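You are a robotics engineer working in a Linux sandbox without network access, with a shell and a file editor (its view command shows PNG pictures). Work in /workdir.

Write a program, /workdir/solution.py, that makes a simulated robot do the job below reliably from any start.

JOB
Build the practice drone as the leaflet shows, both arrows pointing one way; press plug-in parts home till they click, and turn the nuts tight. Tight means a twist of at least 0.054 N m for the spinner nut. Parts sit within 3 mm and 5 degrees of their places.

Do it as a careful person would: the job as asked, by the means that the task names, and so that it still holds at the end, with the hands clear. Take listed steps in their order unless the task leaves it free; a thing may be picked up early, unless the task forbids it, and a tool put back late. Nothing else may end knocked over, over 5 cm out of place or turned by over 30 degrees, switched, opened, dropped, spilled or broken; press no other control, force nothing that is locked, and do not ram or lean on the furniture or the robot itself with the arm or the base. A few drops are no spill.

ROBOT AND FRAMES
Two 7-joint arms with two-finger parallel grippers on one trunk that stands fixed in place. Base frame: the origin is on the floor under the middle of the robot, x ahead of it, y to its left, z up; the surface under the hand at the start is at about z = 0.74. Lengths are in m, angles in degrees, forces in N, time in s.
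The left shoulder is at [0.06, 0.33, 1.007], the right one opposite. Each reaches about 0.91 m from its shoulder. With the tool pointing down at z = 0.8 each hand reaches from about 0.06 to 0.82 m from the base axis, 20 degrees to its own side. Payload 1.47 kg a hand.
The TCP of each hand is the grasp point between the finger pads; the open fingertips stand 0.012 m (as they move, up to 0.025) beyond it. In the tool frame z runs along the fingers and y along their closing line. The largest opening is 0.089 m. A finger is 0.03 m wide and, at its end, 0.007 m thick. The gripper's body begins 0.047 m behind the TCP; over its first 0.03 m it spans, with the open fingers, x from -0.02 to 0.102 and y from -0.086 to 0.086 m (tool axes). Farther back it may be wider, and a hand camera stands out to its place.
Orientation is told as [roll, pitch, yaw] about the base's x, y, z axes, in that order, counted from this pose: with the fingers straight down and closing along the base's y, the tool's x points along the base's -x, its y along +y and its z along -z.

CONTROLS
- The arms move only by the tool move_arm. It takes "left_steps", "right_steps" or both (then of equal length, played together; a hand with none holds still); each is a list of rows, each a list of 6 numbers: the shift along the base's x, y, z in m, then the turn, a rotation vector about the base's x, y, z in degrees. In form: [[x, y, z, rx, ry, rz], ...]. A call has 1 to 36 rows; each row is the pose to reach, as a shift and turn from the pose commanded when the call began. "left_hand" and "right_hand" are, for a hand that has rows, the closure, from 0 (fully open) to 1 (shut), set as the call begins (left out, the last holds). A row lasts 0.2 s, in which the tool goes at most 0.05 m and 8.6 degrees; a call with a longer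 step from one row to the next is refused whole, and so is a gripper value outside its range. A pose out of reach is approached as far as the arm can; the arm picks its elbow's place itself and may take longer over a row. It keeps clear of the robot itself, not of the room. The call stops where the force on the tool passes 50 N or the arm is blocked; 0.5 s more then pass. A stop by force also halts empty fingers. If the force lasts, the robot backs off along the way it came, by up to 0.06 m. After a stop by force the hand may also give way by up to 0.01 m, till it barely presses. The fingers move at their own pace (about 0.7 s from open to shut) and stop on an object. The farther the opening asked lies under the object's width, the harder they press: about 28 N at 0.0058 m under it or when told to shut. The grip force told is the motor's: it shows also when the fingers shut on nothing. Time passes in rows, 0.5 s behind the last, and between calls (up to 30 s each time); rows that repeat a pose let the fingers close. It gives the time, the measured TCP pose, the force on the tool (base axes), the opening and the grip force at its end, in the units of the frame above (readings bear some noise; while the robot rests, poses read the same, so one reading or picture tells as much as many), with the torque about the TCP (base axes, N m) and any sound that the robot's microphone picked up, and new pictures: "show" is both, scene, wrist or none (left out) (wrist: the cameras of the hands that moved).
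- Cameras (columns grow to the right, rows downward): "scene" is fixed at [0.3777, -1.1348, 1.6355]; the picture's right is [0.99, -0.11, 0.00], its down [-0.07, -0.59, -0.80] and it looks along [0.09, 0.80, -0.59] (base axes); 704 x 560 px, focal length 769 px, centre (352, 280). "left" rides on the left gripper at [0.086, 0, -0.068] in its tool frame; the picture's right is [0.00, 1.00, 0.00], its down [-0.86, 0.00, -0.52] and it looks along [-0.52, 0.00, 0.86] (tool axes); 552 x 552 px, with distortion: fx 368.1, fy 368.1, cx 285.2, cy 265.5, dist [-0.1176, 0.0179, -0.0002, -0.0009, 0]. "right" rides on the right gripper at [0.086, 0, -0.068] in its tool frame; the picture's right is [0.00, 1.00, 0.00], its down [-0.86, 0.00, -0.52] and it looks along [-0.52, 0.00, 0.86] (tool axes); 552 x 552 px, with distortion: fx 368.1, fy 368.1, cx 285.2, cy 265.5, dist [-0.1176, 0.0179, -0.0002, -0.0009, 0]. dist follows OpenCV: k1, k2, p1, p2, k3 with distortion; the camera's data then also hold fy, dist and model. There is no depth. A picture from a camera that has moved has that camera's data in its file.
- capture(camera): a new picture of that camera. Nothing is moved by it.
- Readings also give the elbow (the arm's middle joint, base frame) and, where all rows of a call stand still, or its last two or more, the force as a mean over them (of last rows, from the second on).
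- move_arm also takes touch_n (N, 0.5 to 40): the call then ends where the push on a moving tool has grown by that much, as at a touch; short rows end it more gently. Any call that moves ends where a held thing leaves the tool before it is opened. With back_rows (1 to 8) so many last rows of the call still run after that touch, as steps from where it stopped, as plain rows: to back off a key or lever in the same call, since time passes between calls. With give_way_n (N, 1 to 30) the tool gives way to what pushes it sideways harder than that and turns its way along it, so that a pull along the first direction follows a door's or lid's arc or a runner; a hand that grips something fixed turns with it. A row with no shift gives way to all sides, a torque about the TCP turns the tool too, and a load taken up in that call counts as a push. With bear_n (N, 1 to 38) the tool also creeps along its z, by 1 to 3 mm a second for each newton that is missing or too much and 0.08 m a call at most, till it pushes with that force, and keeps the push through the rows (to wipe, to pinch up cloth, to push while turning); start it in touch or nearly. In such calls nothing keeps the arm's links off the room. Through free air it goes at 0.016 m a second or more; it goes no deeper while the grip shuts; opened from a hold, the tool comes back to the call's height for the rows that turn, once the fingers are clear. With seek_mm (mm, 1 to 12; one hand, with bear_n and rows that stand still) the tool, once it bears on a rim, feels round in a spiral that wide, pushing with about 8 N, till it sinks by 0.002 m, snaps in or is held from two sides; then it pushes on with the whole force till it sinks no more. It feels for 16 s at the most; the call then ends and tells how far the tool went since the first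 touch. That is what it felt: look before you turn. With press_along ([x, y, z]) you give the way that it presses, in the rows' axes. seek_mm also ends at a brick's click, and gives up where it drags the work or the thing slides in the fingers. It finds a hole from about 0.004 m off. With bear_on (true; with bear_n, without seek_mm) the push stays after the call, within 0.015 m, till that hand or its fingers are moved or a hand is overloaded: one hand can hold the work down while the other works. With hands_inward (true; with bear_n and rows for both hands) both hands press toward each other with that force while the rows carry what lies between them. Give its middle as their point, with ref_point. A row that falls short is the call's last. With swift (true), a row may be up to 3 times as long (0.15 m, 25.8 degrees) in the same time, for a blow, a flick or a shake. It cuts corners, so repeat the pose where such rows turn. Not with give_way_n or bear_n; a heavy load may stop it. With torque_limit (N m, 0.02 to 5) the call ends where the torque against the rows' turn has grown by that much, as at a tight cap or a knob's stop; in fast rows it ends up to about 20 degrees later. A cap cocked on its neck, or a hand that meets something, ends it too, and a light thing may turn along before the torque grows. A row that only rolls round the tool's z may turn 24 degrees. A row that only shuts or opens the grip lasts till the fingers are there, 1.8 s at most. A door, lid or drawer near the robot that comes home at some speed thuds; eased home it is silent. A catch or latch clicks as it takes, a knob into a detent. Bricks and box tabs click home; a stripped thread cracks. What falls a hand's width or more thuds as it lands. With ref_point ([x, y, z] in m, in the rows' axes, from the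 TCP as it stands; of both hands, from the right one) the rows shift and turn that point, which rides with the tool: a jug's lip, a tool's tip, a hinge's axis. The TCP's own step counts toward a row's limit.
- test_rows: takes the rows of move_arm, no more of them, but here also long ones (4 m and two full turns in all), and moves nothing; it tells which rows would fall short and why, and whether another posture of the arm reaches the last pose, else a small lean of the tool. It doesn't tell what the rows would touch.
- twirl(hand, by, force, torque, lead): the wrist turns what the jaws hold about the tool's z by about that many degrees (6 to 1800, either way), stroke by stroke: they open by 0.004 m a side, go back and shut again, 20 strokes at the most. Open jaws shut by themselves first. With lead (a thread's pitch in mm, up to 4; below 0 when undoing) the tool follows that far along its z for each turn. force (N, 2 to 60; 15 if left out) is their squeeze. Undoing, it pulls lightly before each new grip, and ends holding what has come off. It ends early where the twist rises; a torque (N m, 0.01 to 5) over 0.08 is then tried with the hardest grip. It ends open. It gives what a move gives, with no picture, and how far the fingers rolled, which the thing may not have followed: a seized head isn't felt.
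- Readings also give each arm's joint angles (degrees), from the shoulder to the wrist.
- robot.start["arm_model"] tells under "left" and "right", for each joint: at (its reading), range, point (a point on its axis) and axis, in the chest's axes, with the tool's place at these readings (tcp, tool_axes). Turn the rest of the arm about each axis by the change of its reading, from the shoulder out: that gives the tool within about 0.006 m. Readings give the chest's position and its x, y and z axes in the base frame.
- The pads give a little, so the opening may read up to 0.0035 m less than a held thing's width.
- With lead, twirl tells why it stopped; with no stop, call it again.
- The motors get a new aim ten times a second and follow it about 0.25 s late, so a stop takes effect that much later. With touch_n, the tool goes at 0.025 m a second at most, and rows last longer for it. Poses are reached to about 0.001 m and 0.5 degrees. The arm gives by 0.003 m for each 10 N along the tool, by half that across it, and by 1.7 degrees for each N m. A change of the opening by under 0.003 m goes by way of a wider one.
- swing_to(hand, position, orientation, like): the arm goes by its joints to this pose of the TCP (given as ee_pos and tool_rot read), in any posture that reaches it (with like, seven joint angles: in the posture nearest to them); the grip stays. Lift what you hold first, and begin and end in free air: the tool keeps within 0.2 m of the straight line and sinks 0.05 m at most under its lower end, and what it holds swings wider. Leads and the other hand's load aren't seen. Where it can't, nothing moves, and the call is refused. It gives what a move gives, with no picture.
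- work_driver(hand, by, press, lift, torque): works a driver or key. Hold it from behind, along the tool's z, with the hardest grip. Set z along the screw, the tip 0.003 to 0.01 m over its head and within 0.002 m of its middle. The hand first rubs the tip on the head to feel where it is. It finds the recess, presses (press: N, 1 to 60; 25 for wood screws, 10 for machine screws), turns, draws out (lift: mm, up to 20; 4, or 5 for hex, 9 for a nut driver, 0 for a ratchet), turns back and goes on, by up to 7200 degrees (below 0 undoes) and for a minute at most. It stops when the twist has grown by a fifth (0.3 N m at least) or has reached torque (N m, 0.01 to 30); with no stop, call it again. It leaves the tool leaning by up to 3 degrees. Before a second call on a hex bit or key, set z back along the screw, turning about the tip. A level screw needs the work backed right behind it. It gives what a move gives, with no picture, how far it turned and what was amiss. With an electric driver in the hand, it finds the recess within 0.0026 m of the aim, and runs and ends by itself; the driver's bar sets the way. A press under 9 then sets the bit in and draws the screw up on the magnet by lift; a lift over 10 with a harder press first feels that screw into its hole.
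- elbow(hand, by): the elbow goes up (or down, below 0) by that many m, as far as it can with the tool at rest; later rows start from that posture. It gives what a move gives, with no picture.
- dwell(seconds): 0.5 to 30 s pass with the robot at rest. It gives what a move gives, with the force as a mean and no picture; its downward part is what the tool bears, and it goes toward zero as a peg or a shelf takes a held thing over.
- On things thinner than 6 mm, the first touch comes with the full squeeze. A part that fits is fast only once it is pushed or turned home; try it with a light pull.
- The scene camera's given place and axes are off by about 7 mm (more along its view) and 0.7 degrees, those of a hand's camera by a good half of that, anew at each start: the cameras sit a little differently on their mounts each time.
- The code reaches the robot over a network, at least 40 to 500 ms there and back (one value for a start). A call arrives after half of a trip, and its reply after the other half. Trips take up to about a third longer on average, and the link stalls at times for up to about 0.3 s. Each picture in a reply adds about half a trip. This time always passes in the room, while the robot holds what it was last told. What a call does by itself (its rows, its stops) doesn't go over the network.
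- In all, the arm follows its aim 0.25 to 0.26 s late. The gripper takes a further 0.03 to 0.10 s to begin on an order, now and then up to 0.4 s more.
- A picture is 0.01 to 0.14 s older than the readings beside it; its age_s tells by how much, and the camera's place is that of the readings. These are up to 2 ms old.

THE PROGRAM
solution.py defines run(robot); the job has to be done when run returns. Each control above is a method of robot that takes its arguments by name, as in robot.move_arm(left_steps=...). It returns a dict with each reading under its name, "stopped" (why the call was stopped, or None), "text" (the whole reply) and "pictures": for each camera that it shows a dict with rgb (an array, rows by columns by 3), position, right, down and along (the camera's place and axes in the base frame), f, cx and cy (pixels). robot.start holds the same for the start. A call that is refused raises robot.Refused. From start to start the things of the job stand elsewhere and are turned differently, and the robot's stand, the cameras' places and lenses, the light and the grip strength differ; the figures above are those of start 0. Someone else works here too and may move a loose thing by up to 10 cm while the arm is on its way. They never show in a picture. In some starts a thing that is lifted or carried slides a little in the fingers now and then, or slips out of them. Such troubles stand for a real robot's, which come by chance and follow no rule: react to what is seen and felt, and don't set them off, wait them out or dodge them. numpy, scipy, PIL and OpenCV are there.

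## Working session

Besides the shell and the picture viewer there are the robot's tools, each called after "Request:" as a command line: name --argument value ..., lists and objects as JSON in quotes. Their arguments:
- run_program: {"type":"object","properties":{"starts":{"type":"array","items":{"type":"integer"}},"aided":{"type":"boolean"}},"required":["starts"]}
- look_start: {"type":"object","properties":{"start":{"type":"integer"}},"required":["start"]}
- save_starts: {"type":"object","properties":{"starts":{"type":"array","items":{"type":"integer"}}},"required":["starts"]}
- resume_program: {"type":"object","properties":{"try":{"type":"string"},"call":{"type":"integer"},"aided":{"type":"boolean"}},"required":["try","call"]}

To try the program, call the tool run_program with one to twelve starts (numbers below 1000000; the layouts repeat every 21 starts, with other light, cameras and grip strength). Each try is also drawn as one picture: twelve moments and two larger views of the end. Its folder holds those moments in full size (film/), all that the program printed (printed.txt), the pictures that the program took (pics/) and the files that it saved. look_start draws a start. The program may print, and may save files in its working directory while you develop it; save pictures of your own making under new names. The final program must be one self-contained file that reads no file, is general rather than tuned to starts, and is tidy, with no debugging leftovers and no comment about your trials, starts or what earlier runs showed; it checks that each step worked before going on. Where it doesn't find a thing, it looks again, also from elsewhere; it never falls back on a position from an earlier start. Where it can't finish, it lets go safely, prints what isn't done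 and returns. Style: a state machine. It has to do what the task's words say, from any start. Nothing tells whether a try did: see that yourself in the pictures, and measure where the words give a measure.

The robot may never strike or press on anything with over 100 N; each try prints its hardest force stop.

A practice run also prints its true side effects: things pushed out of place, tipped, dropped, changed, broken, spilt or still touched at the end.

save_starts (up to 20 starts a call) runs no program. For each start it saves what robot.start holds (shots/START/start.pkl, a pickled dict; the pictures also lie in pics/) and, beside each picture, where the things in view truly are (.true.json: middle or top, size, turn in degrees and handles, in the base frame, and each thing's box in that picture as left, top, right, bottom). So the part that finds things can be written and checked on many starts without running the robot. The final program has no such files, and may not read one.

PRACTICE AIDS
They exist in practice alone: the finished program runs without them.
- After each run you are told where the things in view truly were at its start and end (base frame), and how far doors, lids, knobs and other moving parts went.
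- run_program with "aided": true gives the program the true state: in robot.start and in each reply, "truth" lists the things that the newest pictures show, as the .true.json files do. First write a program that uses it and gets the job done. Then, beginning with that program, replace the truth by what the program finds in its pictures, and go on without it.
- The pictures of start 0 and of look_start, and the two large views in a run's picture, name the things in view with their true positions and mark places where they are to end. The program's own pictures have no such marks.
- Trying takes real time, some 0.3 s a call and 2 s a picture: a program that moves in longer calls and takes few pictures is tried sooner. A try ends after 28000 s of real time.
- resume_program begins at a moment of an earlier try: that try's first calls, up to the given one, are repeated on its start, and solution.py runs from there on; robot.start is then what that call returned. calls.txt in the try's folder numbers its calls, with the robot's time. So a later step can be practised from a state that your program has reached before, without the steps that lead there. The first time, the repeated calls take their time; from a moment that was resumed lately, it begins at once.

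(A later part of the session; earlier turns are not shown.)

```bash
cd /workdir && cat src/15_parts.py src/30_space.py
```

```text
# ---------------------------------------------------------------- the kit
# Sizes are in millimetres. Every part stands on z = 0; the frame's nose points along +y.

class Kind:
    """A sort of part: its looks, how it can come to rest and where it is gripped.

    period: the turn about its axis after which it is the same (0 if it is round).
    widths: its width across y and, if it may be gripped so too, across x.
    band: the heights between which the pads may hold it.
    """

    def __init__(self, name, solids, period, widths, band, tumbles):
        self.name, self.solids, self.period = name, solids, period
        self.colour = solids[0].colour
        self.widths, self.band = np.array(widths) * MM, np.array(band) * MM
        self.points = corners(solids)
        self.middle = Z * (solids[0].points[:, 2].min() + solids[0].points[:, 2].max()) / 2
        self.radius = length(self.points - self.middle).max()
        self.area = ConvexHull(self.points[:, :2]).volume
        self.rests = [self.set_on(turn(tumble), 0) for tumble in [(0, 0, 0), *tumbles]]

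    def bottom(self, pose):
        return apply(pose, self.points)[:, 2].min()

    def set_on(self, pose, level):
        return raised(pose, level - self.bottom(pose))


class Part:
    """A part, and where it is thought to be."""

    def __init__(self, kind, pose):
        self.kind, self.solids, self.pose = kind, kind.solids, pose
        self.axis = Z  # where it pointed when it was last set down

    @property
    def middle(self):
        return apply(self.pose, self.kind.middle)


def arrow(colour, tail, neck, tip, shaft, head, z):
    return [slab(colour, [(0, tip), (head, neck)], z, z + 0.2), slab(colour, [(shaft, tail), (shaft, neck)], z, z + 0.2)]


def motor(colour):
    solids = [lathe(colour, [(14, 8), (14, 28), (12.3, 29.5)]),
              lathe("metal", [(9.5, 0), (9.5, 8)], sides=6),
              lathe("metal", [(2.4, 29), (2.4, 45.4), (1.5, 46.4)], sides=12)]
    solids += [spun(lathe("black", [(1.5, 29.5), (1.5, 29.7)], (9.6, 0), 10), 60 * k) for k in range(6)]
    return Kind(f"{colour} motor", solids, 60, [28], (11, 28), [(90, 0, 0), (54, 0, 0)])


def propeller(colour, pitch):
    chords = [(8, 2.6), (20, 6.1), (32, 8.6), (45, 9.1), (60, 8.1), (75, 5.8), (85, 1.8)]
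    blade = Solid(colour, [(x, i * y, 4.6 + i * y * pitch + z) for x, y in chords for i in (-1, 1) for z in (-0.4, 0.4)])
    solids = [lathe(colour, [(7.9, 0), (7.9, 8.9)]), blade, spun(blade, 180),
              lathe("metal", [(3, 8.9), (3, 9.1)], sides=12)]
    return Kind(f"{colour} propeller", solids, 180, [16], (1.5, 9), [])


def rotor(colour):
    """A motor that has its propeller and nut on; it is held by the nut."""
    solids = [*MOTORS[colour].solids, lifted(PROPELLERS[colour].solids[0], 29.5), lifted(NUT.solids[0], 38.5)]
    return Kind(f"{colour} rotor", solids, 60, [16], (40.5, 49.9), [(90, 0, 0)])


ARM_ANGLES = {"red": 45, "green": -45, "blue": -135, "yellow": 135}
SOCKETS = {colour: apply(turn(Z * angle), Y * 150) for colour, angle in ARM_ANGLES.items()}


def frame_solids():
    solids = [slab("black", [(3.3, 108.3), (28.4, 85), (28.4, -59.5), (19.5, -93), (14, -99.6)], 25.2, 30),
              block("grey", [(20.8, 25.8, 30), (20.8, 25.8, 36.2)], (0, 47)),
              block("grey", [(20.9, 39.5, 30), (20.9, 39.5, 39)], (0, -30)),
              lathe("grey", [(8.8, 30), (8.8, 41.9)], (0, -86)),
              *arrow("orange", 81.3, 90.7, 102.9, 3.5, 10.2, 30)]
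    for colour, angle in ARM_ANGLES.items():
        solids += [lathe(colour, [(13.7, 24.2), (17.75, 30), (17.75, 38)], SOCKETS[colour], 6),
                   spun(slab("black", [(8.2, 30), (8.2, 138)], 25.8, 29.1), angle),
                   spun(slab(colour, [(8.8, 90.65), (8.8, 95.2)], 25.1, 32.1), angle),
                   lathe("black", [(8, 0), (8, 24.2)], SOCKETS[colour], 12)]
    return solids


SIDES = [(90, 0, 0), (0, 90, 0), (180, 0, 0)]
FRAME = Kind("frame", frame_solids(), 360, [57], (20, 30), [])
CONTROLLER = Kind("flight controller",
                  [block("purple", [(17.75, 17.75, 6.2), (17.75, 17.75, 16.4), (17, 17, 17)]),
                   block("black", [(9, 3.5, 0), (9, 3.5, 6.2)]), *arrow("white", -13.7, -1.8, 13.6, 3.7, 11, 17)],
                  360, [36, 36], (8, 16.4), [*SIDES, (-90, 0, 0), (0, -90, 0), (23, 0, 0), (-23, 0, 0)])
CANOPY = Kind("canopy",
              [block("white", [(24.1, 29.1, 0), (24.1, 29.1, 20.3), (18.6, 23.6, 25.3)]),
               *[block("black", [(12.9, 0.75, 25.3), (12.9, 0.75, 25.5)], (0, 6 * k)) for k in range(-2, 3)]],
              180, [58, 48], (7, 20.3), SIDES)
BATTERY = Kind("battery",
               [block("teal", [(15.8, 34, 0), (17.25, 35.55, 1.6), (17.25, 35.55, 22.7), (15.8, 34, 24)]),
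                block("white", [(10, 23, 24), (10, 23, 24.2)])],
               180, [71, 34.5], (11, 22.7), SIDES)
MAST = Kind("antenna mast",
            [lathe("black", [(19, 49), (19, 57.5), (15.3, 60.9)]), lathe("black", [(6.4, 10.9), (6.4, 49)], sides=12),
             lathe("metal", [(3.9, 0), (3.9, 10.9)], sides=12), lathe("grey", [(11, 60.9), (11, 61.2)])],
            0, [38], (46, 57.5), [(72, 0, 0), (62, 0, 0), (180, 0, 0)])
NUT = Kind("spinner nut",
           [lathe("metal", [(7.9, 0), (7.9, 11.4), (7.5, 14), (5.7, 18), (3.1, 21), (0.8, 22.7)])],
           0, [16], (2, 11.4), [(90, 0, 0)])
MOTORS = {colour: motor(colour) for colour in ARM_ANGLES}
BLACK_PROPELLER, ORANGE_PROPELLER = propeller("black", -0.28), propeller("orange", 0.28)
PROPELLERS = {"red": BLACK_PROPELLER, "blue": BLACK_PROPELLER, "green": ORANGE_PROPELLER, "yellow": ORANGE_PROPELLER}
ROTORS = {colour: rotor(colour) for colour in ARM_ANGLES}
THREADED = (NUT, *ROTORS.values())
SWEEP = [lathe("black", [(86, 0), (86, 8)])]  # the space that a spinning propeller takes

Step = namedtuple("Step", "kind seat arm")  # seat: the part's place on the frame; arm: that arm's colour
LEAFLET = [Step(CONTROLLER, shift(np.array([0, 47, 31]) * MM), None),
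           Step(CANOPY, shift(np.array([0, 47, 30]) * MM), None),
           Step(BATTERY, shift(np.array([0, -30, 30]) * MM), None),
           *[Step(MOTORS[c], shift((SOCKETS[c] + Z * 31) * MM), c) for c in MOTORS],
           Step(MAST, shift(np.array([0, -86, 31]) * MM), None),
           *[Step(PROPELLERS[c], shift((SOCKETS[c] + Z * 60.5) * MM), c) for c in PROPELLERS],
           *[Step(NUT, shift((SOCKETS[c] + Z * 69.5) * MM), c) for c in MOTORS]]


# ---------------------------------------------------------------- room to move

CELL = 2 * MM
CHART = level_grid(np.array([0.6, 0, TABLE]), np.array([0.45, 0.9]), CELL)
HOLDER, TALL = 8 * MM, 0.3


def cells(points):
    index = np.round((points[..., :2] - CHART[0, 0, :2]) / CELL)
    return np.clip(index, 0, np.array(CHART.shape[1::-1]) - 1).astype(np.int32)


def under(chart, points):
    index = cells(points)
    return chart[index[..., 1], index[..., 0]]


def spread(poses, points):
    """The points at each of the poses."""
    poses = np.reshape(poses, (-1, 4, 4))
    return points @ poses[:, :3, :3].transpose(0, 2, 1) + poses[:, None, :3, 3]


def grown(chart, distance):
    return cv2.dilate(chart, disc(distance / CELL))


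def distance_to(mask):
    return cv2.distanceTransform(np.uint8(mask == 0), cv2.DIST_L2, 5) * CELL


def patches(mask):
    """The connected parts of the mask, the largest first."""
    count, labels = cv2.connectedComponents(np.uint8(mask))
    return sorted((labels == label for label in range(1, count)), key=lambda patch: -patch.sum())


def filled(mask):
    return cv2.fillConvexPoly(np.zeros(mask.shape, np.uint8), cv2.convexHull(cv2.findNonZero(np.uint8(mask))), 1) > 0


def relief(things):
    """How high the things stand over each cell of the table."""
    heights = np.zeros(CHART.shape[:2], np.float32)
    pieces = [apply(thing.pose, solid.points) for thing in things for solid in thing.solids]
    for points in sorted(pieces, key=lambda points: points[:, 2].max()):
        cv2.fillConvexPoly(heights, cv2.convexHull(cells(points)), points[:, 2].max() - TABLE)
    return heights


def leaning_board(patch):
    """A bound on the height of the leaflet's stand, which leans back from its front edge."""
    rows = np.nonzero(patch.any(axis=1))[0]
    x, y = CHART[rows, patch[rows].argmax(axis=1), :2].T
    slope = np.median((x[30:] - x[:-30]) / (y[30:] - y[:-30])) if len(rows) > 30 else 0
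    depth = CHART[..., 0] - slope * CHART[..., 1] - np.min(x - slope * y)
    return np.minimum(0.015 + 2 * depth, TALL)


class Ground:
    """The table top and what is on it besides the kit: low grey holders, the leaflet, other things (taken as tall)."""

    def __init__(self, views, known):
        counts = 0
        for view in views:
            free = view.clear > cv2.dilate(silhouettes(view, known), disc(3))
            edges = cv2.dilate(cv2.Canny(np.uint8(np.clip(view.image[..., 1], 0, 255)), 40, 70), disc(4))
            layers = np.dstack([free, cv2.erode(view.mask("table"), disc(1)), view.mask("grey"), edges > 0])
            counts = counts + levelled(view, np.uint8(layers * free[..., None]), CHART + Z * HOLDER / 2)
        seen, table, grey, edges = cv2.split(counts)
        bare = patches(cv2.morphologyEx(np.uint8(table > 0), cv2.MORPH_OPEN, disc(2)))[0]
        self.top = filled(bare)
        low, high = CHART[self.top][:, :2].min(axis=0), np.minimum(CHART[self.top][:, :2].max(axis=0), 0.92)
        self.area = (low + high) / 2, (high - low) / 2 + 0.02
        beyond = (distance_to(self.top) > 0.09) & (CHART[..., 0] > low[0])
        self.heights = np.float32(beyond * TALL / 2)
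        standing = [thing for thing in known if apply(thing.pose, corners(thing.solids))[:, 2].min() < TABLE + 3 * MM]
        covered = self.top & ~bare & (distance_to(relief(standing)) > 6 * MM)
        for patch in patches(cv2.morphologyEx(np.uint8(covered), cv2.MORPH_OPEN, np.ones((13, 13)))):
            sides = np.array(cv2.minAreaRect(cv2.findNonZero(np.uint8(patch)))[1]) * CELL
            if sides.min() < 0.16 and sides.max() < 0.28 and grey[patch].sum() > 0.6 * seen[patch].sum():
                self.heights[filled(patch)] = HOLDER
            elif sides.max() > 0.35 and sides.min() > 0.08:
                self.heights[patch] = leaning_board(patch)[patch]
            elif (seen[patch] > 0).mean() > 0.5:
                self.heights[patch] = TALL
        self.rough = (edges > 0.5 * seen) & (distance_to(self.heights != np.float32(HOLDER)) > 8 * MM)

    def explain(self, part):
        """Drops the unknown thing that has turned out to be this part."""
        self.heights[(self.heights == np.float32(TALL)) & (distance_to(relief([part])) < 0.03)] = 0


class Room:
    """The heights that the gripper has to stay above."""

    def __init__(self, ground, things):
        self.ground = ground
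        self.heights = np.maximum(ground.heights, relief(things))
        self.near = TABLE + grown(self.heights, 2 * MM) + 0.5 * MM
        self.wide = TABLE + grown(self.heights, 9 * MM)

    def intrusion(self, tools, opening, load=None):
        """For each pose of the tool, how far it would have to rise to be clear."""
        tips, body = gripper_points(round(opening / MM))
        tips, body = spread(tools, tips), spread(tools, body if load is None else np.r_[body, load])
        return np.maximum((under(self.near, tips) - tips[..., 2]).max(axis=1),
                          (under(self.wide, body) + 3 * MM - body[..., 2]).max(axis=1))

    def crowding(self, tools, opening):
        """For each pose, the share of the fingertips that comes close to something."""
        tips = spread(tools, gripper_points(round(opening / MM))[0])
        return ((under(self.wide, tips) > tips[..., 2]) | under(self.ground.rough, tips) & (tips[..., 2] < TABLE + 0.025)).mean(axis=1)

    def clearance(self):
        """How far each cell is from the nearest thing or edge."""
        return distance_to((self.heights > 0) | ~self.ground.top)
```

```bash
cd /workdir && cat src/25_find.py && ls runs/026_start24 | head -30 && cat dev/dry.py
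```

```text
# ---------------------------------------------------------------- finding things

SUPPORTS = np.array([0, 8, 16]) * MM  # the table, a holder, the propeller rack
FLOORS = np.array([22, 46]) * MM  # added to these, they give the heights at which a part may lie on the drone


def disc(radius):
    return cv2.getStructuringElement(cv2.MORPH_ELLIPSE, (2 * int(max(1, radius)) + 1,) * 2)


def silhouettes(view, things):
    mask = np.zeros(view.rgb.shape[:2], np.uint8)
    for thing in things:
        for solid in thing.solids:
            pixels = np.clip(view.project(apply(thing.pose, solid.points)), -3000, 3000)
            cv2.fillConvexPoly(mask, cv2.convexHull(pixels.astype(np.int32)), 1)
    return mask


def evidence(view, colour, known, on_top=False):
    """1 where the picture has that colour, -1 where it has not, 0 where it shows something known.

    With on_top the colour also counts in front of known things that look different.
    """
    scale = view.focal[0] / (place(view.camera)[2] - TABLE)
    mask, value = view.mask(colour), view.image.max(axis=2)
    red, green, blue = cv2.split(cv2.GaussianBlur(np.log(view.image + 1), (0, 0), 1))
    if colour == "metal":  # a small patch, bluer than a holder or less blue than the table
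        tint, window = blue - red, np.ones((int(26 * MM * scale) | 1,) * 2, np.uint8)
        mask = (cv2.morphologyEx(tint, cv2.MORPH_TOPHAT, window) > 0.035) & (tint < 0.2)
        mask |= (cv2.morphologyEx(np.minimum(tint, 0.5), cv2.MORPH_BLACKHAT, window) > 0.1) & (tint < 0.38)
        mask &= (value > 45) & (tint > -0.03) & (abs(green - red - 0.6 * tint) < 0.05)
    elif colour == "white":  # a small patch, or with dark stripes close by, unlike a holder
        mask = cv2.morphologyEx(mask, cv2.MORPH_CLOSE, disc(2.5 * MM * scale))
        stripes = mask * np.float32(cv2.morphologyEx(value, cv2.MORPH_BLACKHAT, disc(2.5 * MM * scale)) > 30)
        plain = np.uint8(cv2.blur(stripes, (int(18 * MM * scale),) * 2) < 0.2)
        pale = cv2.morphologyEx(view.mask("grey"), cv2.MORPH_CLOSE, disc(2.5 * MM * scale))
        rims = [rim for layer in (mask, pale) for rim in cv2.findContours(layer, cv2.RETR_LIST, cv2.CHAIN_APPROX_SIMPLE)[0]
                if max(cv2.boundingRect(rim)[2:]) < 0.11 * scale and cv2.contourArea(rim, True) < 0 and view.holds(rim, 1).all()]
        mask &= cv2.distanceTransform(plain, cv2.DIST_L2, 3) < 24 * MM * scale
        for rim in rims:
            cv2.fillPoly(mask, [rim], 1)
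    elif colour == "black":
        mask = (mask > 0) & (value < 90)
    mask = cv2.morphologyEx(mask.astype(np.uint8), cv2.MORPH_OPEN, disc(1.5 * MM * scale))
    alike = {"metal": ("metal", "grey"), "white": ("white", "grey")}.get(colour, (colour,))
    mimics = [Seen([solid for solid in thing.solids if solid.colour in alike or not on_top], thing.pose) for thing in known]
    present, absent = (np.float32(view.clear > cv2.dilate(silhouettes(view, things), disc(2))) for things in (mimics, known))
    return np.where(mask, present, -absent)


def level_grid(centre, half, cell):
    xs, ys = (np.arange(-n, n + 1) * cell for n in np.ceil(np.ones(2) * half / cell))
    return centre + np.stack(np.meshgrid(xs, ys, [0]), axis=-1)[:, :, 0]


def levelled(view, image, grid):
    """The image as it falls on the grid; 0 outside the picture."""
    pixels = view.project(grid)
    return (sample(image, pixels).T * view.holds(pixels).T).T


def stencil(kind, attitude, sight, cell):
    """The part seen from sight, cast on the level of its middle: positive on its colour, negative around."""
    pose = attitude @ shift(-kind.middle)
    eye = apply(inverse(pose), sight)
    size = 2 * int(np.ceil((kind.radius + 12 * MM) / cell)) + 1
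    drawing, fine = np.zeros((4 * size,) * 2, np.uint8), cell / 4
    for solid in kind.solids:
        if solid.colour == kind.colour or not kind.solids[0].hides(eye, solid.middle[None])[0]:
            points = apply(pose, solid.points)
            cast = sight[:2] + (points - sight)[:, :2] * sight[2] / (sight[2] - points[:, 2:])
            cv2.fillConvexPoly(drawing, cv2.convexHull(np.int32(cast / fine + 2 * size)), 1 + (solid.colour != kind.colour))
    inside = drawing == 1
    around = cv2.distanceTransform(np.uint8(~inside), cv2.DIST_L2, 3) < 6 * MM / fine
    around &= ~inside if kind.colour in HUES else drawing == 0
    weights = inside / max(inside.sum(), 1) - around / max(around.sum(), 1)
    return 8 * cv2.resize(np.float32(weights), (size, size), interpolation=cv2.INTER_AREA)


def likeness(kind, attitude, layers, cell):
    """For each cell, how well the part so turned explains the layers: (line of sight, levelled evidence)."""
    hits, seen = 0, 0.1
    for sight, image in layers:
        weights = stencil(kind, attitude, sight, cell)
        hits = hits + cv2.filter2D(image, -1, weights, borderType=cv2.BORDER_CONSTANT)
        seen = seen + cv2.filter2D(np.float32(image != 0), -1, abs(weights), borderType=cv2.BORDER_CONSTANT)
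    return hits / np.maximum(seen, 0.7 * len(layers))


def attitudes(kind, rest):
    period = kind.period if tilt(rest) < 1 else 360
    count = max(6, int(np.radians(period) * kind.radius / (9 * MM))) if period else 1
    return [turn(Z * yaw) @ moved_to(rest, 0) for yaw in np.arange(count) * period / count]


def showing(views, point, known=()):
    """The views that show the point, the nearest first."""
    def shows(view):
        pixel = view.project(point)
        return view.holds(pixel, 10) and view.clear[int(pixel[1]), int(pixel[0])] and not hidden(view, point[None], known)[0]

    return sorted(filter(shows, views), key=lambda view: length(place(view.camera) - point))


def tilt(pose):
    return angle_between(pose[:3, 2], Z)


def likely_spots(kind, proofs, centre, half, supports):
    """Where on the table the kind may be, the likeliest spot first."""
    cell, merits, grids = 3 * MM, [], []
    for rest, support in itertools.product(kind.rests[:2], supports[1:2] if len(kind.rests) > 1 else supports[::2]):
        grid = level_grid(np.r_[centre[:2], TABLE + support + apply(rest, kind.middle)[2]], half, cell)
        images = np.array([levelled(view, proof, grid) for view, proof in proofs.items()])
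        layer = 10 * Z, images.sum(axis=0) / (abs(images).sum(axis=0) + 0.3)
        merits.append(np.max([likeness(kind, attitude, [layer], cell) for attitude in attitudes(kind, rest)], axis=0))
        grids.append(grid)
    merits, grids = np.ravel(merits), np.reshape(grids, (-1, 3))
    while merits.max() > 0.25:
        spot = grids[merits.argmax()]
        merits[length((grids - spot)[:, :2]) < min(1.5 * kind.radius, 30 * MM)] = 0
        yield spot


def examine(kind, proofs, spot, known, supports, axis):
    """The way of resting near that spot that best explains the pictures, if any does; axis: where the part should point."""
    views = showing(proofs, spot, known)[:4]
    cell = np.clip(kind.radius / 14, 1.2 * MM, 3 * MM)
    guesses = []
    ring = np.array([apply(turn(Z * angle), X * 15 * MM) for angle in range(0, 360, 15)]) + np.r_[spot[:2], TABLE]
    bare = kind is NUT and any(sample(view.mask("table"), view.project(ring)).mean() > 0.75 for view in views)
    for rest, support in itertools.product(kind.rests if views else [], [0] if bare else supports):
        middle = np.r_[spot[:2], TABLE + support + apply(rest, kind.middle)[2]]
        grid = level_grid(middle, kind.radius + 25 * MM, cell)
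        layers = [(place(view.camera) - middle, levelled(view, proofs[view], grid)) for view in views]
        for attitude in attitudes(kind, rest):
            merit = likeness(kind, attitude, layers, cell) * (length(grid - middle) < 18 * MM)
            pose = shift(grid[np.unravel_index(merit.argmax(), merit.shape)]) @ attitude @ shift(-kind.middle)
            guesses.append((merit.max() - support - 0.1 * (angle_between(pose[:3, 2], axis) > 20), pose, id(rest)))
    guesses = sorted((guess for guess in guesses if guess[0] > 0.4), key=lambda guess: -guess[0])
    trials = []
    for rank, (merit, pose, rest) in enumerate(guesses):
        rivals = [other for _, other, its_rest in guesses[:rank] if its_rest == rest and other[:3, 2] @ pose[:3, 2] > 0]
        if rank > 2 and len(rivals) > 2 * (tilt(pose) < 1):
            continue
        reach = round(0.17 * min(kind.radius, 0.035) * views[0].focal[0] / length(place(views[0].camera) - spot))
        found = fit(views, kind.solids, pose, ON_TABLE, known, (max(reach, 2), max(reach // 2, 2), 2))
        if length(place(found.pose) - place(pose)) < 3 * MM + 0.2 * kind.radius:
            trials.append((merit, found))
    if not trials:
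        return None
    merit, found = max(trials, key=lambda trial: trial[0] + trial[1].score)
    if len(views) > 1 and kind is not NUT:
        leaning = fit(views, kind.solids, found.pose, ANY_WAY, known, (8, 5, 3, 2))
        found = leaning if leaning.score > found.score + 0.1 else found
    return found._replace(score=(merit + found.score) / 2)


def find(kind, views, known, centre, half, count=1, floor=0, axis=Z):
    """Up to so many parts of that kind in an area of the table, the most convincing first."""
    proofs = {view: evidence(view, kind.colour, known, floor > 0) for view in views}
    fits = []
    for spot in itertools.islice(likely_spots(kind, proofs, centre, half, floor + SUPPORTS), count + 6):
        found = examine(kind, proofs, spot, known, floor + SUPPORTS, axis)
        if found and found.score > 0.5 and all(length(place(found.pose) - place(other.pose)) > 0.015 for other in fits):
            fits.append(found)
        if sum(other.score > 0.75 for other in fits) >= count:
            break
    return sorted(fits, key=lambda found: -found.score)


def as_sunk(view, solids, pose):
    """The pose of a held part: as it was, unless the picture clearly shows it lower."""
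    stay, *trials = (fit([view], solids, raised(pose, -depth * MM), UPRIGHT[2:3] / 8, reaches=(3, 2)) for depth in range(0, 13, 2))
    best = max(trials, key=lambda trial: trial.score)
    return best.pose if best.score > max(stay.score + 0.15, 0.4) and best.pose[2, 3] < pose[2, 3] - 1.5 * MM else pose


def find_frame(views):
    """The frame's rough pose: where sockets of all four colours lie in their square."""
    cell = 3 * MM
    xs, ys = np.arange(0.2, 1.1, cell), np.arange(-0.8, 0.8, cell)
    grid = np.stack(np.meshgrid(xs, ys, [TABLE + 34 * MM]), axis=-1)[:, :, 0]
    seen, shares = np.zeros(grid.shape[:2], np.float32), dict.fromkeys(SOCKETS, 0)
    for view in views:
        pixels = view.project(grid)
        visible = view.holds(pixels) & (sample(view.clear, pixels) > 0)
        seen += visible
        for colour in SOCKETS:
            shares[colour] = shares[colour] + visible * sample(view.mask(colour), pixels)
    for colour in SOCKETS:
        share = shares[colour] / (seen + 0.5)
        shares[colour] = np.maximum(cv2.GaussianBlur(share, (0, 0), 3) - cv2.GaussianBlur(share, (0, 0), 12), 0) ** 0.5
    best, pose = 1.9, None
    for yaw in range(0, 360, 2):
        votes = sum(np.roll(shares[colour], -np.round(apply(turn(Z * yaw), at)[1::-1] * MM / cell).astype(int), (0, 1))
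                    for colour, at in SOCKETS.items())
        if votes.max() > best:
            row, column = np.unravel_index(votes.argmax(), votes.shape)
            best, pose = votes.max(), shift([xs[column], ys[row], TABLE]) @ turn(Z * yaw)
    return pose


def calibrate(views, frame):
    """Fits the cameras' errors of mounting and the frame's pose to the same pictures."""
    lenses = list(dict.fromkeys(view.lens for view in views))
    spread = np.r_[1, 1, 1, np.tile([5, 5, 5, 0.5, 0.5, 0.5, 0.3], len(lenses))]

    def settle(values):
        for lens, error in zip(lenses, values[3:].reshape(-1, 7)):
            lens.error = error
        return nudged(frame, values[:3] @ ON_TABLE)

    values = np.concatenate([np.zeros(3)] + [lens.error for lens in lenses])
    views = [view for view in views if view.holds(view.project(place(frame)), -60)]
    for reach in (30, 18, 10, 5, 3, 2):
        solids = FRAME.solids if reach < 15 else [solid for solid in FRAME.solids if solid.colour in HUES]
        matches = [match_edges(view, solids, settle(values), reach) for view in views]

        def errors(trial):
            pose = settle(trial)
            return np.concatenate([misses(edges, pose) for edges in matches] + [trial / spread])

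        values = least_squares(errors, values, loss="cauchy", f_scale=reach / 4, x_scale=spread, max_nfev=10).x
    return fit(views, FRAME.solids, settle(values), reaches=(2,))


calls.txt
film
film.png
pics
printed.txt
solution.py
state_0061.pkz
state_0081.pkz
state_0110.pkz
state_0135.pkz
state_0169.pkz
state_0195.pkz
state_0223.pkz
state_0251.pkz
state_0278.pkz
state_0306.pkz
state_0332.pkz
state_0359.pkz
state_0396.pkz
state_0424.pkz
state_0465.pkz
state_0493.pkz
state_0519.pkz
state_0570.pkz
state_0624.pkz
state_0638.pkz
state_0659.pkz
state_0684.pkz
state_0738.pkz
state_0752.pkz
from u3 import *
def jobof(k):
    if os.path.exists(k): return load(k)
    job=load('runs/015_start31/state_0088.pkz')
    job.frame=pickle.load(open(f'tmp/cal_{k}.pkl','rb'))[0];job.ground.__dict__.update(pickle.load(open(f'tmp/ground_{k}.pkl','rb')))
    job.loose=[Part(KINDS_[n],p) for n,p in pickle.load(open(f'tmp/parts_{k}.pkl','rb'))];return job
if __name__=='__main__':
  for k in sys.argv[1:]:
    job=jobof(k);t0=time.time();out=f'== {k} frame {place(job.frame)[:2].round(2)}:'
    for it in range(40):
        if not job.todo: break
        st=job.choose().__name__
        if st=='slide_frame':
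            goal,b=plan_slide(job.arms,job.drone(job.done),job.ground,job.loose,[])
            if not b:
                s=step_between(job.frame,goal);out+=f' SLIDE{(s[:2]*1e3).round()}{s[5]:.0f}'
                job.relocate_frame=lambda:None
                def use(a): raise GiveUp(a.hand)
                job.use=use
                try: job.slide_frame()
                except Exception as e: out+=f'({e})'
                job.frame=goal;continue
            job.slide_frame()
        if not job.part: out+=' MISSING';job.done.append(job.todo.pop(0));continue
        p=job.make_plan();nm=job.part.kind.name.split();nm=nm[0][0]+nm[-1][:3]
        if not p: out+=f' {nm}:NOPLAN({place(job.part.pose).round(2)} {job.errand})';job.loose.remove(job.part);continue
        if job.direct: out+=f' {nm}:{p.arm.hand[0]}{p.grip.lean or ""}'+(f'(c{p.cost:.0f})' if p.cost>25 else '');job.loose.remove(job.part);job.done.append(job.todo.pop(0));job.relays=0
        else: out+=f' {nm}:{job.errand.upper()}-{p.arm.hand[0]}{p.grip.lean or ""}{place(p.goal)[:2].round(2)}t{tilt(p.goal):.0f}';job.part.pose=p.goal if tilt(p.goal)>30 else shift(np.r_[place(p.goal)[:2],TABLE])@turn(Z*bearing(p.goal[:3,0]));job.relays+=1
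    print(out,f'{time.time()-t0:.0f}s',flush=True)
```

```bash
cd /workdir && cat dev/trace.py dev/ctx.sh; ls shots | head -50 | tr '\n' ' '
```

```text
# ================================================================ development tracing
import time as _time, pickle as _pickle, sys as _sys, base64 as _b64, zlib as _zlib, traceback as _tb
_LOG = open("trace.txt", "w"); _N = [0, 0]; _T0 = _time.time(); _JOB = []
np.set_printoptions(suppress=True, linewidth=200)
def _log(*a): print(*a, file=_LOG, flush=True)
_print = print
def print(*a, **k):
    if "file" in k or not str(a[0]).startswith("Fitted"): _print(*a, **k)
    if "file" not in k: _print("##", *a, file=_LOG, flush=True)
def _p(pose): return f"{((place(pose) - Z * TABLE) / MM).round(1)} y{bearing(pose[:3, 0]):.1f} t{min(tilt(pose), 180 - tilt(pose)):.1f}"
_call = Arm.call
def _traced_call(self, control, **k):
    n = len(self.sounds); _N[0] += 1
    try: r = _call(self, control, **k)
    except Setback as e:
        _N[0] -= 1; _log(f"  REFUSED {control} {e}"); raise
    o = self.reply; rows = k.get(self.hand + "_steps")
    opts = {a.replace(self.hand + "_", ""): (round(b, 2) if isinstance(b, float) else b) for a, b in k.items() if not isinstance(b, list) and a != "hand"}
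    extra = {a: b for a, b in o.items() if a not in ("stopped", "text", "time_s", "pictures", "truth") and not a.startswith(("left", "right", "chest", "stopped", "heard"))}
    if control == "move_arm" and len(rows) == 5 and not np.any(rows): extra["mean"] = self.read("mean force").tolist()
    _log(f"  {_N[0]} {o['time_s']} {self.hand[0]} {control[:5]}{len(rows) if rows else ''} {opts or ''} {_p(self.pose)} F{self.read('contact_force')} w{self.opening / MM:.1f} J={self.read('joint angles')[2:].round().astype(int)}", self.sounds[n:] or "", (r or "").split("; the commanded")[0].split("hand): ")[-1], extra or "")
    if o.get("pictures"):
        pic = dict(o["pictures"][self.hand]); pic["rgb"] = cv2.imencode(".jpg", pic["rgb"], [cv2.IMWRITE_JPEG_QUALITY, 98, cv2.IMWRITE_JPEG_SAMPLING_FACTOR, cv2.IMWRITE_JPEG_SAMPLING_FACTOR_444])[1]
        _pickle.dump(dict(n=_N[0], pic=pic, hand=self.hand, opening=self.opening, truth=o.get("truth"), state=_state(_JOB[0], False)), _VIEWS); _VIEWS.flush()
    return r
_VIEWS = open("views.pkl", "wb")
Arm.call = _traced_call
_fit = fit
def fit(views, solids, pose, *a, **k):
    r = _fit(views, solids, pose, *a, **k); who = _sys._getframe(1).f_code.co_name
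    if who != "examine":
        s = step_between(pose, r.pose); _log(f"     fit/{who} {r.score:.2f} n{r.count} d{(s[:3] / MM).round(1)}{s[3:].round(1)}")
    return r
_find = find
def find(kind, *a, **k):
    r = _find(kind, *a, **k); _log(f"     find {kind.name}:", [f"{f.score:.2f} {_p(f.pose)}" for f in r]); return r
_NAMES = {k.name: k for k in KINDS}
def _state(job, full=True):
    d = dict(frame=job.frame, done=[(s.kind.name, s.seat, s.arm) for s in job.done], todo=[(s.kind.name, s.seat, s.arm) for s in job.todo],
             loose=[(p.kind.name, p.pose) for p in job.loose], part=job.loose.index(job.part) if job.part in job.loose else None, held=job.held,
             arm=job.arms.index(job.arm), arms=[(a.lens.error, a.lens.gain, a.aim, None) for a in job.arms], n=_N[0])
    if full: d.update(ground=job.ground and job.ground.__dict__, start={k: job.arms[0].robot.start[k] for k in ("arm_model", "chest position")})
    return d
def _restore(job, d):
    job.frame, job.held = d["frame"], d["held"]
    job.done, job.todo = ([Step(_NAMES[n], s, a) for n, s, a in d[key]] for key in ("done", "todo"))
    job.loose = [Part(_NAMES[n], p) for n, p in d["loose"]]; job.arm = job.arms[d["arm"]]; _N[0] = d["n"]
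    job.part = None if d["part"] is None else job.loose[d["part"]]
    for a, v in zip(job.arms, d["arms"]): a.lens.error, a.lens.gain, a.aim, a.bias = v
    if d.get("ground"): job.ground = Ground.__new__(Ground); job.ground.__dict__.update(d["ground"])
def _wrap(name):
    f = getattr(Job, name)
    def g(self, *a, **k):
        if name == "choose":
            open(f"state_{_N[0]:04d}.pkz", "wb").write(_zlib.compress(_pickle.dumps(_state(self))))
            if len(self.done) >= _STOP_AFTER: return None
        t = _time.process_time()
        if name != "make_plan": _log(f"{name} [{self.part.kind.name if self.part else ''}] real {_time.time() - _T0:.0f}")
        r = f(self, *a, **k)
        if name == "make_plan":
            _log(f"     plan {self.errand} direct={self.direct}", r and f"{r.arm.hand} cost {r.cost:.0f} lean {r.grip.lean} w{r.grip.width / MM:.0f} from {_p(self.part.pose)} to {_p(r.goal)}", f"{_time.process_time() - t:.1f}s")
        return r
    setattr(Job, name, g)
for _name in "survey choose slide_frame search make_room make_plan inspect grasp carry set_down line_up insert set_nut regrip press_home tighten press_motor check recover put_back final_check".split():
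    if hasattr(Job, _name): _wrap(_name)
def run(robot):
    if _RESUME:
        d = _pickle.loads(_zlib.decompress(_b64.b64decode(_RESUME)))
        for k, v in d["start"].items(): robot.start.setdefault(k, v)
    job = Job(robot); _JOB.append(job)
    if _RESUME:
        _restore(job, d); job.survey = lambda: job.choose
    try: job.run()
    except Exception: print(_tb.format_exc()[-900:])
    print(f"done {len(job.done)}/16 sim {job.arm.reply['time_s']} real {_time.time() - _T0:.0f}")
def _truth(job, tag):
    arm = job.arm
    ts = [t for t in arm.reply.get("truth") or [] if length(np.array(t["centre"][:2]) - place(job.frame @ job.done[-1].seat)[:2]) < .02 or "frame" in t["name"]]
    _log("   TRUTH", tag, [(t["name"][-5:], t["centre"], t["yaw"], t["tilt"]) for t in ts], [round(wrap(bearing((job.frame @ s.seat)[:3, 0]), 180)) for s in job.done if s.kind in PROPELLERS.values()])
_check = Job.check
def _checked(self):
    r = _check(self); _truth(self, "check"); return r
Job.check = _checked
#!/bin/bash
# ctx.sh run regex before after [nth]
f=/workdir/runs/$1/trace.txt; n=$(grep -nE "$2" $f | sed -n "${5:-1}p" | cut -d: -f1)
sed -n "$((n>$3*3?n-$3*3:1)),${n}p" $f | grep -v genexpr | tail -$3 > /tmp/ctx.txt; tail -n +$((n+1)) $f | grep -v genexpr | head -$4 >> /tmp/ctx.txt
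sed -E "s/ real [0-9]+//; s/J=\[[^]]*\]//; s/\{'(hand|show)[^}]*\}//; s/  +/ /g; s/the force on the tool changed by as much as was asked/TOUCH/; s/^ ([0-9]+) [0-9.]+ /\1 /; s/, 'torque': 0.08, 'lead': 0.8//" /tmp/ctx.txt | cut -c1-${W:-170}
0 1 10 11 12 13 14 15 16 17 18 19 2 20 3 4 5 6 7 8 9 
```

View /workdir/runs/026_start24/film.png

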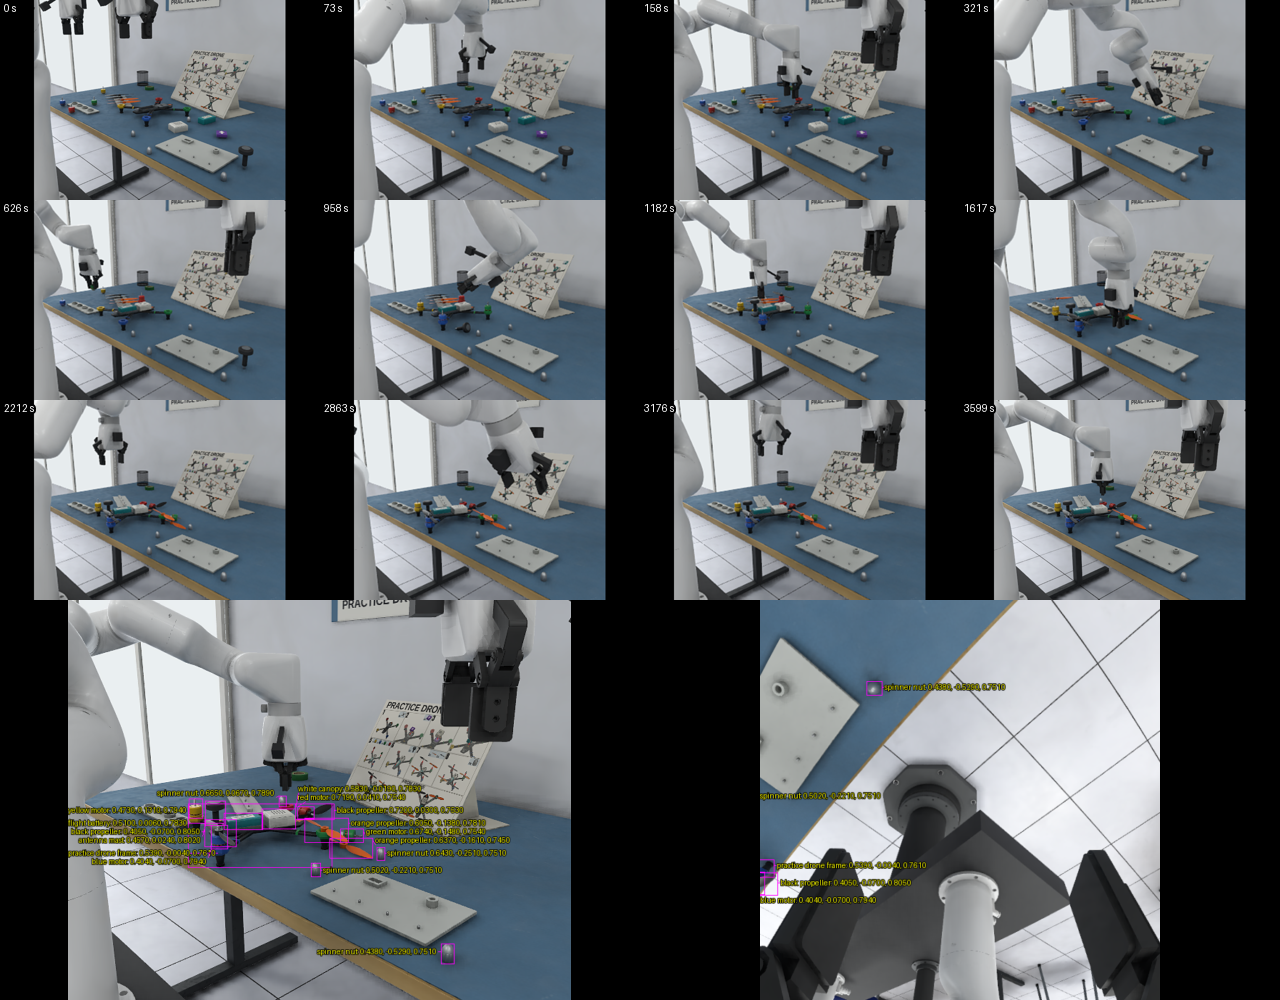

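```bash
cd /workdir && cat src/40_arm.py; cat dev/u3.py; ls tmp/parts_*.pkl | tr '\n' ' '; ls -d runs/02[3-6]* | tr '\n' ' '
```

```text
# ---------------------------------------------------------------- the arms

BENT_ELBOW = 45  # with a straighter elbow a pose counts as out of reach
CRUISE = 75 * MM  # the least height over the table at which anything travels
TORQUE = 0.08  # N m, for the nuts; tight is 0.054
PITCH = 0.8  # mm, of their thread


class Setback(Exception):
    """Something did not go as planned."""


class Bump(Setback):
    """The hand met something that was not known to be there."""


class FellShort(Setback):
    """The arm did not get as far as it was asked to."""


class Kinematics:
    """Inverse kinematics with the elbow up, for many poses at once."""

    def __init__(self, model, chest):
        self.at = np.array(model["at"], float)
        self.limits = np.array(model["range"], float)
        self.points = np.array(model["point"]) + chest
        self.axes = unit(np.array(model["axis"], float))
        self.tcp = np.array(model["tcp"]) + chest
        self.tool = np.array(model["tool_axes"]).T
        self.shoulder = self.points[1]
        self.sense = np.sign(self.axes[0, 2])

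    def forward(self, joints):
        count = len(joints)
        spin, offset = np.tile(np.eye(3), (count, 1, 1)), np.zeros((count, 3))
        axes, points = [], []
        for i in range(7):
            axis, point = spin @ self.axes[i], spin @ self.points[i] + offset
            angle = np.radians(joints[:, i, None] - self.at[i])
            joint = Rotation.from_rotvec(axis * angle).as_matrix()
            spin = joint @ spin
            offset = np.einsum("nij,nj->ni", joint, offset - point) + point
            axes.append(axis)
            points.append(point)
        tcp = spin @ self.tcp + offset
        axes, points = np.array(axes), np.array(points)
        jacobian = np.concatenate([np.cross(axes, tcp - points), 0.3 * axes], axis=2)
        return tcp, spin @ self.tool, jacobian.transpose(1, 2, 0)

    def solve(self, poses):
        """Joint angles for the poses, and whether each is well within reach."""
        poses = np.array(poses).reshape(-1, 4, 4)
        azimuth = bearing((poses[:, :3, 3] - self.shoulder).T)
        joints = np.tile([0.0, 20, 0, 100, 0, 60, 0], (len(poses), 1))
        joints[:, 0] = self.sense * azimuth
        joints[:, 6] = self.sense * wrap(azimuth - bearing(poses[:, :3, 1].T) - 90)
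        for _ in range(25):
            tcp, tool, jacobian = self.forward(joints)
            twist = Rotation.from_matrix(poses[:, :3, :3] @ tool.transpose(0, 2, 1))
            error = np.c_[poses[:, :3, 3] - tcp, 0.3 * twist.as_rotvec()]
            jacobian[:, :, 2] = 0
            across = jacobian.transpose(0, 2, 1)
            step = across @ np.linalg.solve(jacobian @ across + 1e-4 * np.eye(6), error[..., None])
            joints += np.clip(np.degrees(step[..., 0]), -15, 15)
        joints[:, 6] = wrap(joints[:, 6])
        inside = (joints > self.limits[:, 0] + 8) & (joints < self.limits[:, 1] - 8)
        return joints, (length(error) < 0.3 * MM) & inside.all(axis=1) & (joints[:, 3] > BENT_ELBOW)


class Arm:
    """One arm. Rows count from the last command; aim is where that command leaves the tool."""

    def __init__(self, robot, hand, sounds):
        self.robot, self.hand, self.sounds = robot, hand, sounds
        self.kinematics = Kinematics(robot.start["arm_model"][hand], np.array(robot.start["chest position"]))
        self.shoulder = self.kinematics.shoulder
        self.side = np.sign(self.shoulder[1])
        self.lens = Lens()
        self.reply = robot.start
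        self.aim = self.destination = self.pose
        self.shunned = []  # destinations at which something went wrong

    def read(self, name):
        return np.array(self.reply[f"{self.hand}_{name}"], float)

    @property
    def pose(self):
        pose = shift(self.read("ee_pos"))
        pose[:3, :3] = Rotation.from_euler("xyz", self.read("tool_rot"), degrees=True).as_matrix()
        return pose @ turn(Y * 180)

    @property
    def opening(self):
        return float(self.read("grip_width"))

    def azimuth(self, point):
        return bearing(point - self.shoulder)

    def distance(self, points):
        return length((points - self.shoulder)[..., :2])

    def stretch(self, poses):
        """How far the wrist is from the shoulder."""
        return length(poses[..., :3, 3] - 0.25 * poses[..., :3, 2] - self.shoulder)

    def drawn_in(self, pose, by):
        return shift(unit((self.shoulder - place(pose)) * [1, 1, 0]) * max(by, 0)) @ pose

    def strain(self, poses):
        """How awkward each pose is; infinite if it is out of reach."""
        poses = np.reshape(poses, (-1, 4, 4))
        strain = np.full(len(poses), np.inf)
        hopeful = self.stretch(poses) < 0.74
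        if hopeful.any():
            joints, reached = self.kinematics.solve(poses[hopeful])
            roll = abs(joints[:, 6])
            awkward = 0.02 * roll + 0.3 * np.maximum(roll - 120, 0) + 0.2 * np.maximum(60 - joints[:, 3], 0)
            across = -self.side * self.kinematics.sense * joints[:, 0]
            awkward += np.clip(30 - joints[:, 5], 0, 30) + np.maximum(across - 65, 0)
            strain[hopeful] = np.where(reached, awkward + 0.1 * abs(joints[:, 4]), np.inf)
        for pose in self.shunned:
            alike = (poses[:, :3, :3] * pose[:3, :3]).sum(axis=(1, 2)) > 1 + 2 * np.cos(np.radians(22))
            strain += 6 * (alike & (length((poses - pose)[:, :2, 3]) < 0.04))
        return strain

    def call(self, control, **arguments):
        try:
            self.reply = getattr(self.robot, control)(**arguments)
        except self.robot.Refused as refusal:
            raise Setback(str(refusal)) from refusal
        for heard in re.findall(r"heard: (.*)", self.reply["text"]):
            self.sounds.extend(re.findall(r"snap|click|pop", heard))
        return self.reply["stopped"]

    def play(self, rows, opening=None, **options):
        if opening is not None:
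            options[f"{self.hand}_hand"] = float(np.clip(1 - opening / OPEN, 0, 1))
        options[f"{self.hand}_steps"] = np.array(rows, float).tolist()
        return self.call("move_arm", **options)

    def stay(self, rows=1, **options):
        return self.play(np.zeros((rows, 6)), **options)

    def look(self):
        self.stay(show="wrist")
        view = View(self.reply["pictures"][self.hand], self.lens, self.opening)
        self.aim = view.tool
        return view

    def follow(self, poses, **options):
        """Goes through the poses, one a row. Tells why it was stopped, if it was."""
        for first in range(0, len(poses), 20):
            batch = poses[first:first + 20]
            stopped = self.play([step_between(self.aim, pose) for pose in batch], **options)
            self.aim, miss = self.pose, step_between(self.pose, batch[-1])
            if stopped:
                return stopped
            if length(miss[:3]) > 8 * MM or length(miss[3:]) > 4:
                raise FellShort("the arm fell short")
            self.aim = batch[-1]
        return None

    def line(self, goal, fast=30 * MM, slow=3 * MM):
        """Poses along a direct move that eases in and out, stays within reach and turns the way the wrist allows."""
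        start = self.aim
        near = self.azimuth(place(start)) - self.kinematics.sense * self.read("joint angles")[6], self.azimuth(place(goal))
        first, last = (about + wrap(bearing(pose[:3, 1]) + 90 - about) for about, pose in zip(near, (start, goal)))
        if abs(wrap(last - first)) < 10:
            last = first + wrap(last - first)
        rest = step_between(start, moved_to(turn(Z * (first - last)) @ goal, place(goal)))
        span = max(length(rest[:3]), (abs(last - first) + length(rest[3:])) / 8 * fast, 0.1 * MM)
        steps = []
        while sum(steps) < span:
            steps.insert(len(steps) // 2, min(fast, slow * 1.5 ** max(0, len(steps) // 2 - 1)))
        poses = [nudged(nudged(start, rest * share), np.r_[0, 0, 0, Z * (last - first) * share])
                 for share in np.cumsum(steps) / sum(steps)]
        farthest = max(self.stretch(start), self.stretch(goal), 0.66)
        return [self.drawn_in(pose, self.stretch(pose) - farthest) for pose in poses]

    def move(self, goal, fast=30 * MM, **options):
        stopped = self.follow(self.line(goal, fast), **options)
        if stopped:
            raise Bump(stopped) if "force" in stopped else Setback(stopped)

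    def rise(self, height):
        """Goes up by that height, or as far as the arm reaches."""
        with contextlib.suppress(FellShort):
            self.move(raised(self.aim, height), fast=8 * MM)

    def creep(self, goal, force, pace=1.5 * MM):
        """Moves slowly; tells whether it met that force on the way."""
        return bool(self.follow(self.line(goal, pace), touch_n=force))

    def press(self, force, rows=np.zeros((3, 6)), **options):
        self.play(rows, bear_n=force, press_along=[0, 0, -1], **options)
        self.aim = self.pose

    def twirl(self, by, squeeze):
        """Turns a nut down its thread. Tells how far the fingers went, and whether they met the torque."""
        stopped = self.call("twirl", hand=self.hand, by=by, force=squeeze, torque=TORQUE, lead=PITCH)
        self.aim = self.pose
        return self.reply.get("fingers rolled", 0), "twist" in (stopped or "")

    def travel(self, goal, room, load=None, **options):
        """Goes up, across and down to the goal, over everything in the room; load: points of what it holds."""
        self.destination = goal
        opening = max(self.opening, options.get("opening", 0))
        points = np.concatenate([*gripper_points(round(opening / MM)), *([] if load is None else [load])])
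        if not self.is_at(goal, 0.02, 10):
            path = np.array(self.line(goal, 10 * MM, 10 * MM) + [self.aim])
            lack = np.maximum(room.intrusion(path, opening, load) + 0.02,
                              TABLE + CRUISE - spread(path, points)[..., 2].min(axis=1))
            level = (path[:, 2, 3] + lack)[lack > 0].max(initial=0)
            if abs(self.read("joint angles")[2]) > 60:
                self.call("elbow", hand=self.hand, by=0.2)
            if level > self.aim[2, 3] + 5 * MM:
                self.move(raised(self.aim, level - self.aim[2, 3]))
            self.cross(raised(goal, level - goal[2, 3]) if level > goal[2, 3] + 5 * MM else goal, **options)
        if apply(goal, points)[:, 2].min() < TABLE + CRUISE - 0.01:
            options.update(touch_n=8, fast=4 * MM)
        if not self.is_at(goal, 0.1 * MM, 0.1) or abs(options.get("opening", self.opening) - self.opening) > 2 * MM:
            self.move(goal, **options)

    def cross(self, goal, **options):
        """Moves through free air: by rows, or else, where the wrist flips over on the way, by the joints."""
        with contextlib.suppress(FellShort):
            self.move(goal, **options)
            if abs(self.read("joint angles")[4]) < 110:
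                return
        self.rise(0.08)
        self.swing(raised(goal, 0.08))

    def is_at(self, goal, distance, angle):
        step = step_between(self.aim, goal)
        return length(step[:3]) < distance and length(step[3:]) < angle

    def swing(self, goal):
        angles = Rotation.from_matrix((goal @ turn(Y * 180))[:3, :3]).as_euler("xyz", degrees=True)
        limits = self.kinematics.limits
        like = np.clip(self.kinematics.solve(goal)[0][0], limits[:, 0] + 3, limits[:, 1] - 3)
        stopped = self.call("swing_to", hand=self.hand, position=place(goal).tolist(),
                            orientation=angles.tolist(), like=like.tolist())
        self.aim = self.pose if stopped else goal
        if stopped:
            raise Setback(stopped)

    def climb(self):
        """Goes up to where a swing is safe, drawing in if the arm is stretched."""
        if self.aim[2, 3] < TABLE + 0.2:
            with contextlib.suppress(FellShort):
                self.move(self.drawn_in(raised(self.aim, TABLE + 0.22 - self.aim[2, 3]), self.distance(place(self.aim)) - 0.66))

    def park(self):
        self.climb()
        self.swing(tool_pose([0.33, 0.6 * self.side, TABLE + 0.31], 45 * self.side))


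from lib import *
import zlib
class R:
    class Refused(Exception): pass
_NAMES={k.name:k for k in KINDS}
def load(path):
    d=pickle.loads(zlib.decompress(open(path,'rb').read()))
    r=R();r.start=dict(pickle.load(open('/workdir/tmp/start.pkl','rb')));r.start.update(d['start']);job=Job(r)
    job.frame,job.held=d['frame'],d['held']
    job.done,job.todo=([Step(_NAMES[n],s,a) for n,s,a in d[key]] for key in('done','todo'))
    job.loose=[Part(_NAMES[n],p) for n,p in d['loose']];job.arm=job.arms[d['arm']]
    for a,v in zip(job.arms,d['arms']): a.lens.error,a.lens.gain,a.aim,a.bias=v
    job.ground=Ground.__new__(Ground);job.ground.__dict__.update(d['ground'])
    return job
if __name__=='__main__':
    if not os.path.exists('tmp/start.pkl'): pickle.dump(survey(21)[0]['start'],open('tmp/start.pkl','wb'))
    job=load('runs/015_start31/state_0088.pkz');a=job.arms[0]
    print(a.kinematics.limits.T)
    for p in [tool_pose([.585,-.045,.85],-35,55),tool_pose([.607,-.06,.878],-35,31)]+[aimed_at(np.array([x,y,TABLE]),d,h,l) for x,y,d,h,l in SURVEY]:
        print(place(p).round(2),a.kinematics.solve(p)[0].round(),a.strain(p))
    job=load('runs/015_start22/state_0162.pkz')
    goal,b=plan_slide(job.arms,job.frame,job.ground,job.loose);print(place(job.frame),bearing(job.frame[:3,0]),step_between(job.frame,goal))
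    for arm,grip in itertools.product(job.arms,frame_grips()):
        print(arm.hand,[(Room(job.ground,job.drone(job.done,f)[1:]+job.loose).intrusion(f@grip.pose,grip.width+SLACK).round(3),arm.strain(f@grip.pose).round()) for f in (job.frame,goal)])
    job=load('runs/015_start34/state_0107.pkz') if os.path.exists('runs/015_start34/state_0107.pkz') else load(sorted(glob.glob('runs/015_start34/state_*'))[1])
    job.choose();p=job.make_plan();print(job.part.kind.name,p.grip.width,p.cost);room=job.room(job.part)
    for w in (0,4,8,12):
        t=p.goal@p.grip.pose;tips,body=gripper_points(round(p.grip.width/MM+w));tips,body=apply(t,tips),apply(t,body)
        print(w,(under(room.near,tips)-tips[:,2]).max(),(under(room.wide,body)+3*MM-body[:,2]).max())
tmp/parts_21.pkl tmp/parts_22.pkl tmp/parts_23.pkl tmp/parts_24.pkl tmp/parts_25.pkl tmp/parts_26.pkl tmp/parts_27.pkl tmp/parts_28.pkl tmp/parts_29.pkl tmp/parts_30.pkl tmp/parts_31.pkl tmp/parts_32.pkl tmp/parts_33.pkl tmp/parts_34.pkl tmp/parts_35.pkl runs/023_start25 runs/023_start26 runs/023_start27 runs/023_start31 runs/023_start34 runs/023_start35 runs/023_start39 runs/023_start40 runs/024_start21 runs/024_start22 runs/024_start24 runs/024_start28 runs/024_start29 runs/024_start32 runs/024_start33 runs/024_start41 runs/025_start42 runs/025_start43 runs/025_start44 runs/025_start51 runs/025_start53 runs/025_start57 runs/025_start58 runs/025_start59 runs/026_start21 runs/026_start22 runs/026_start24 runs/026_start28 runs/026_start29 runs/026_start33 runs/026_start41 runs/026_start53 
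```

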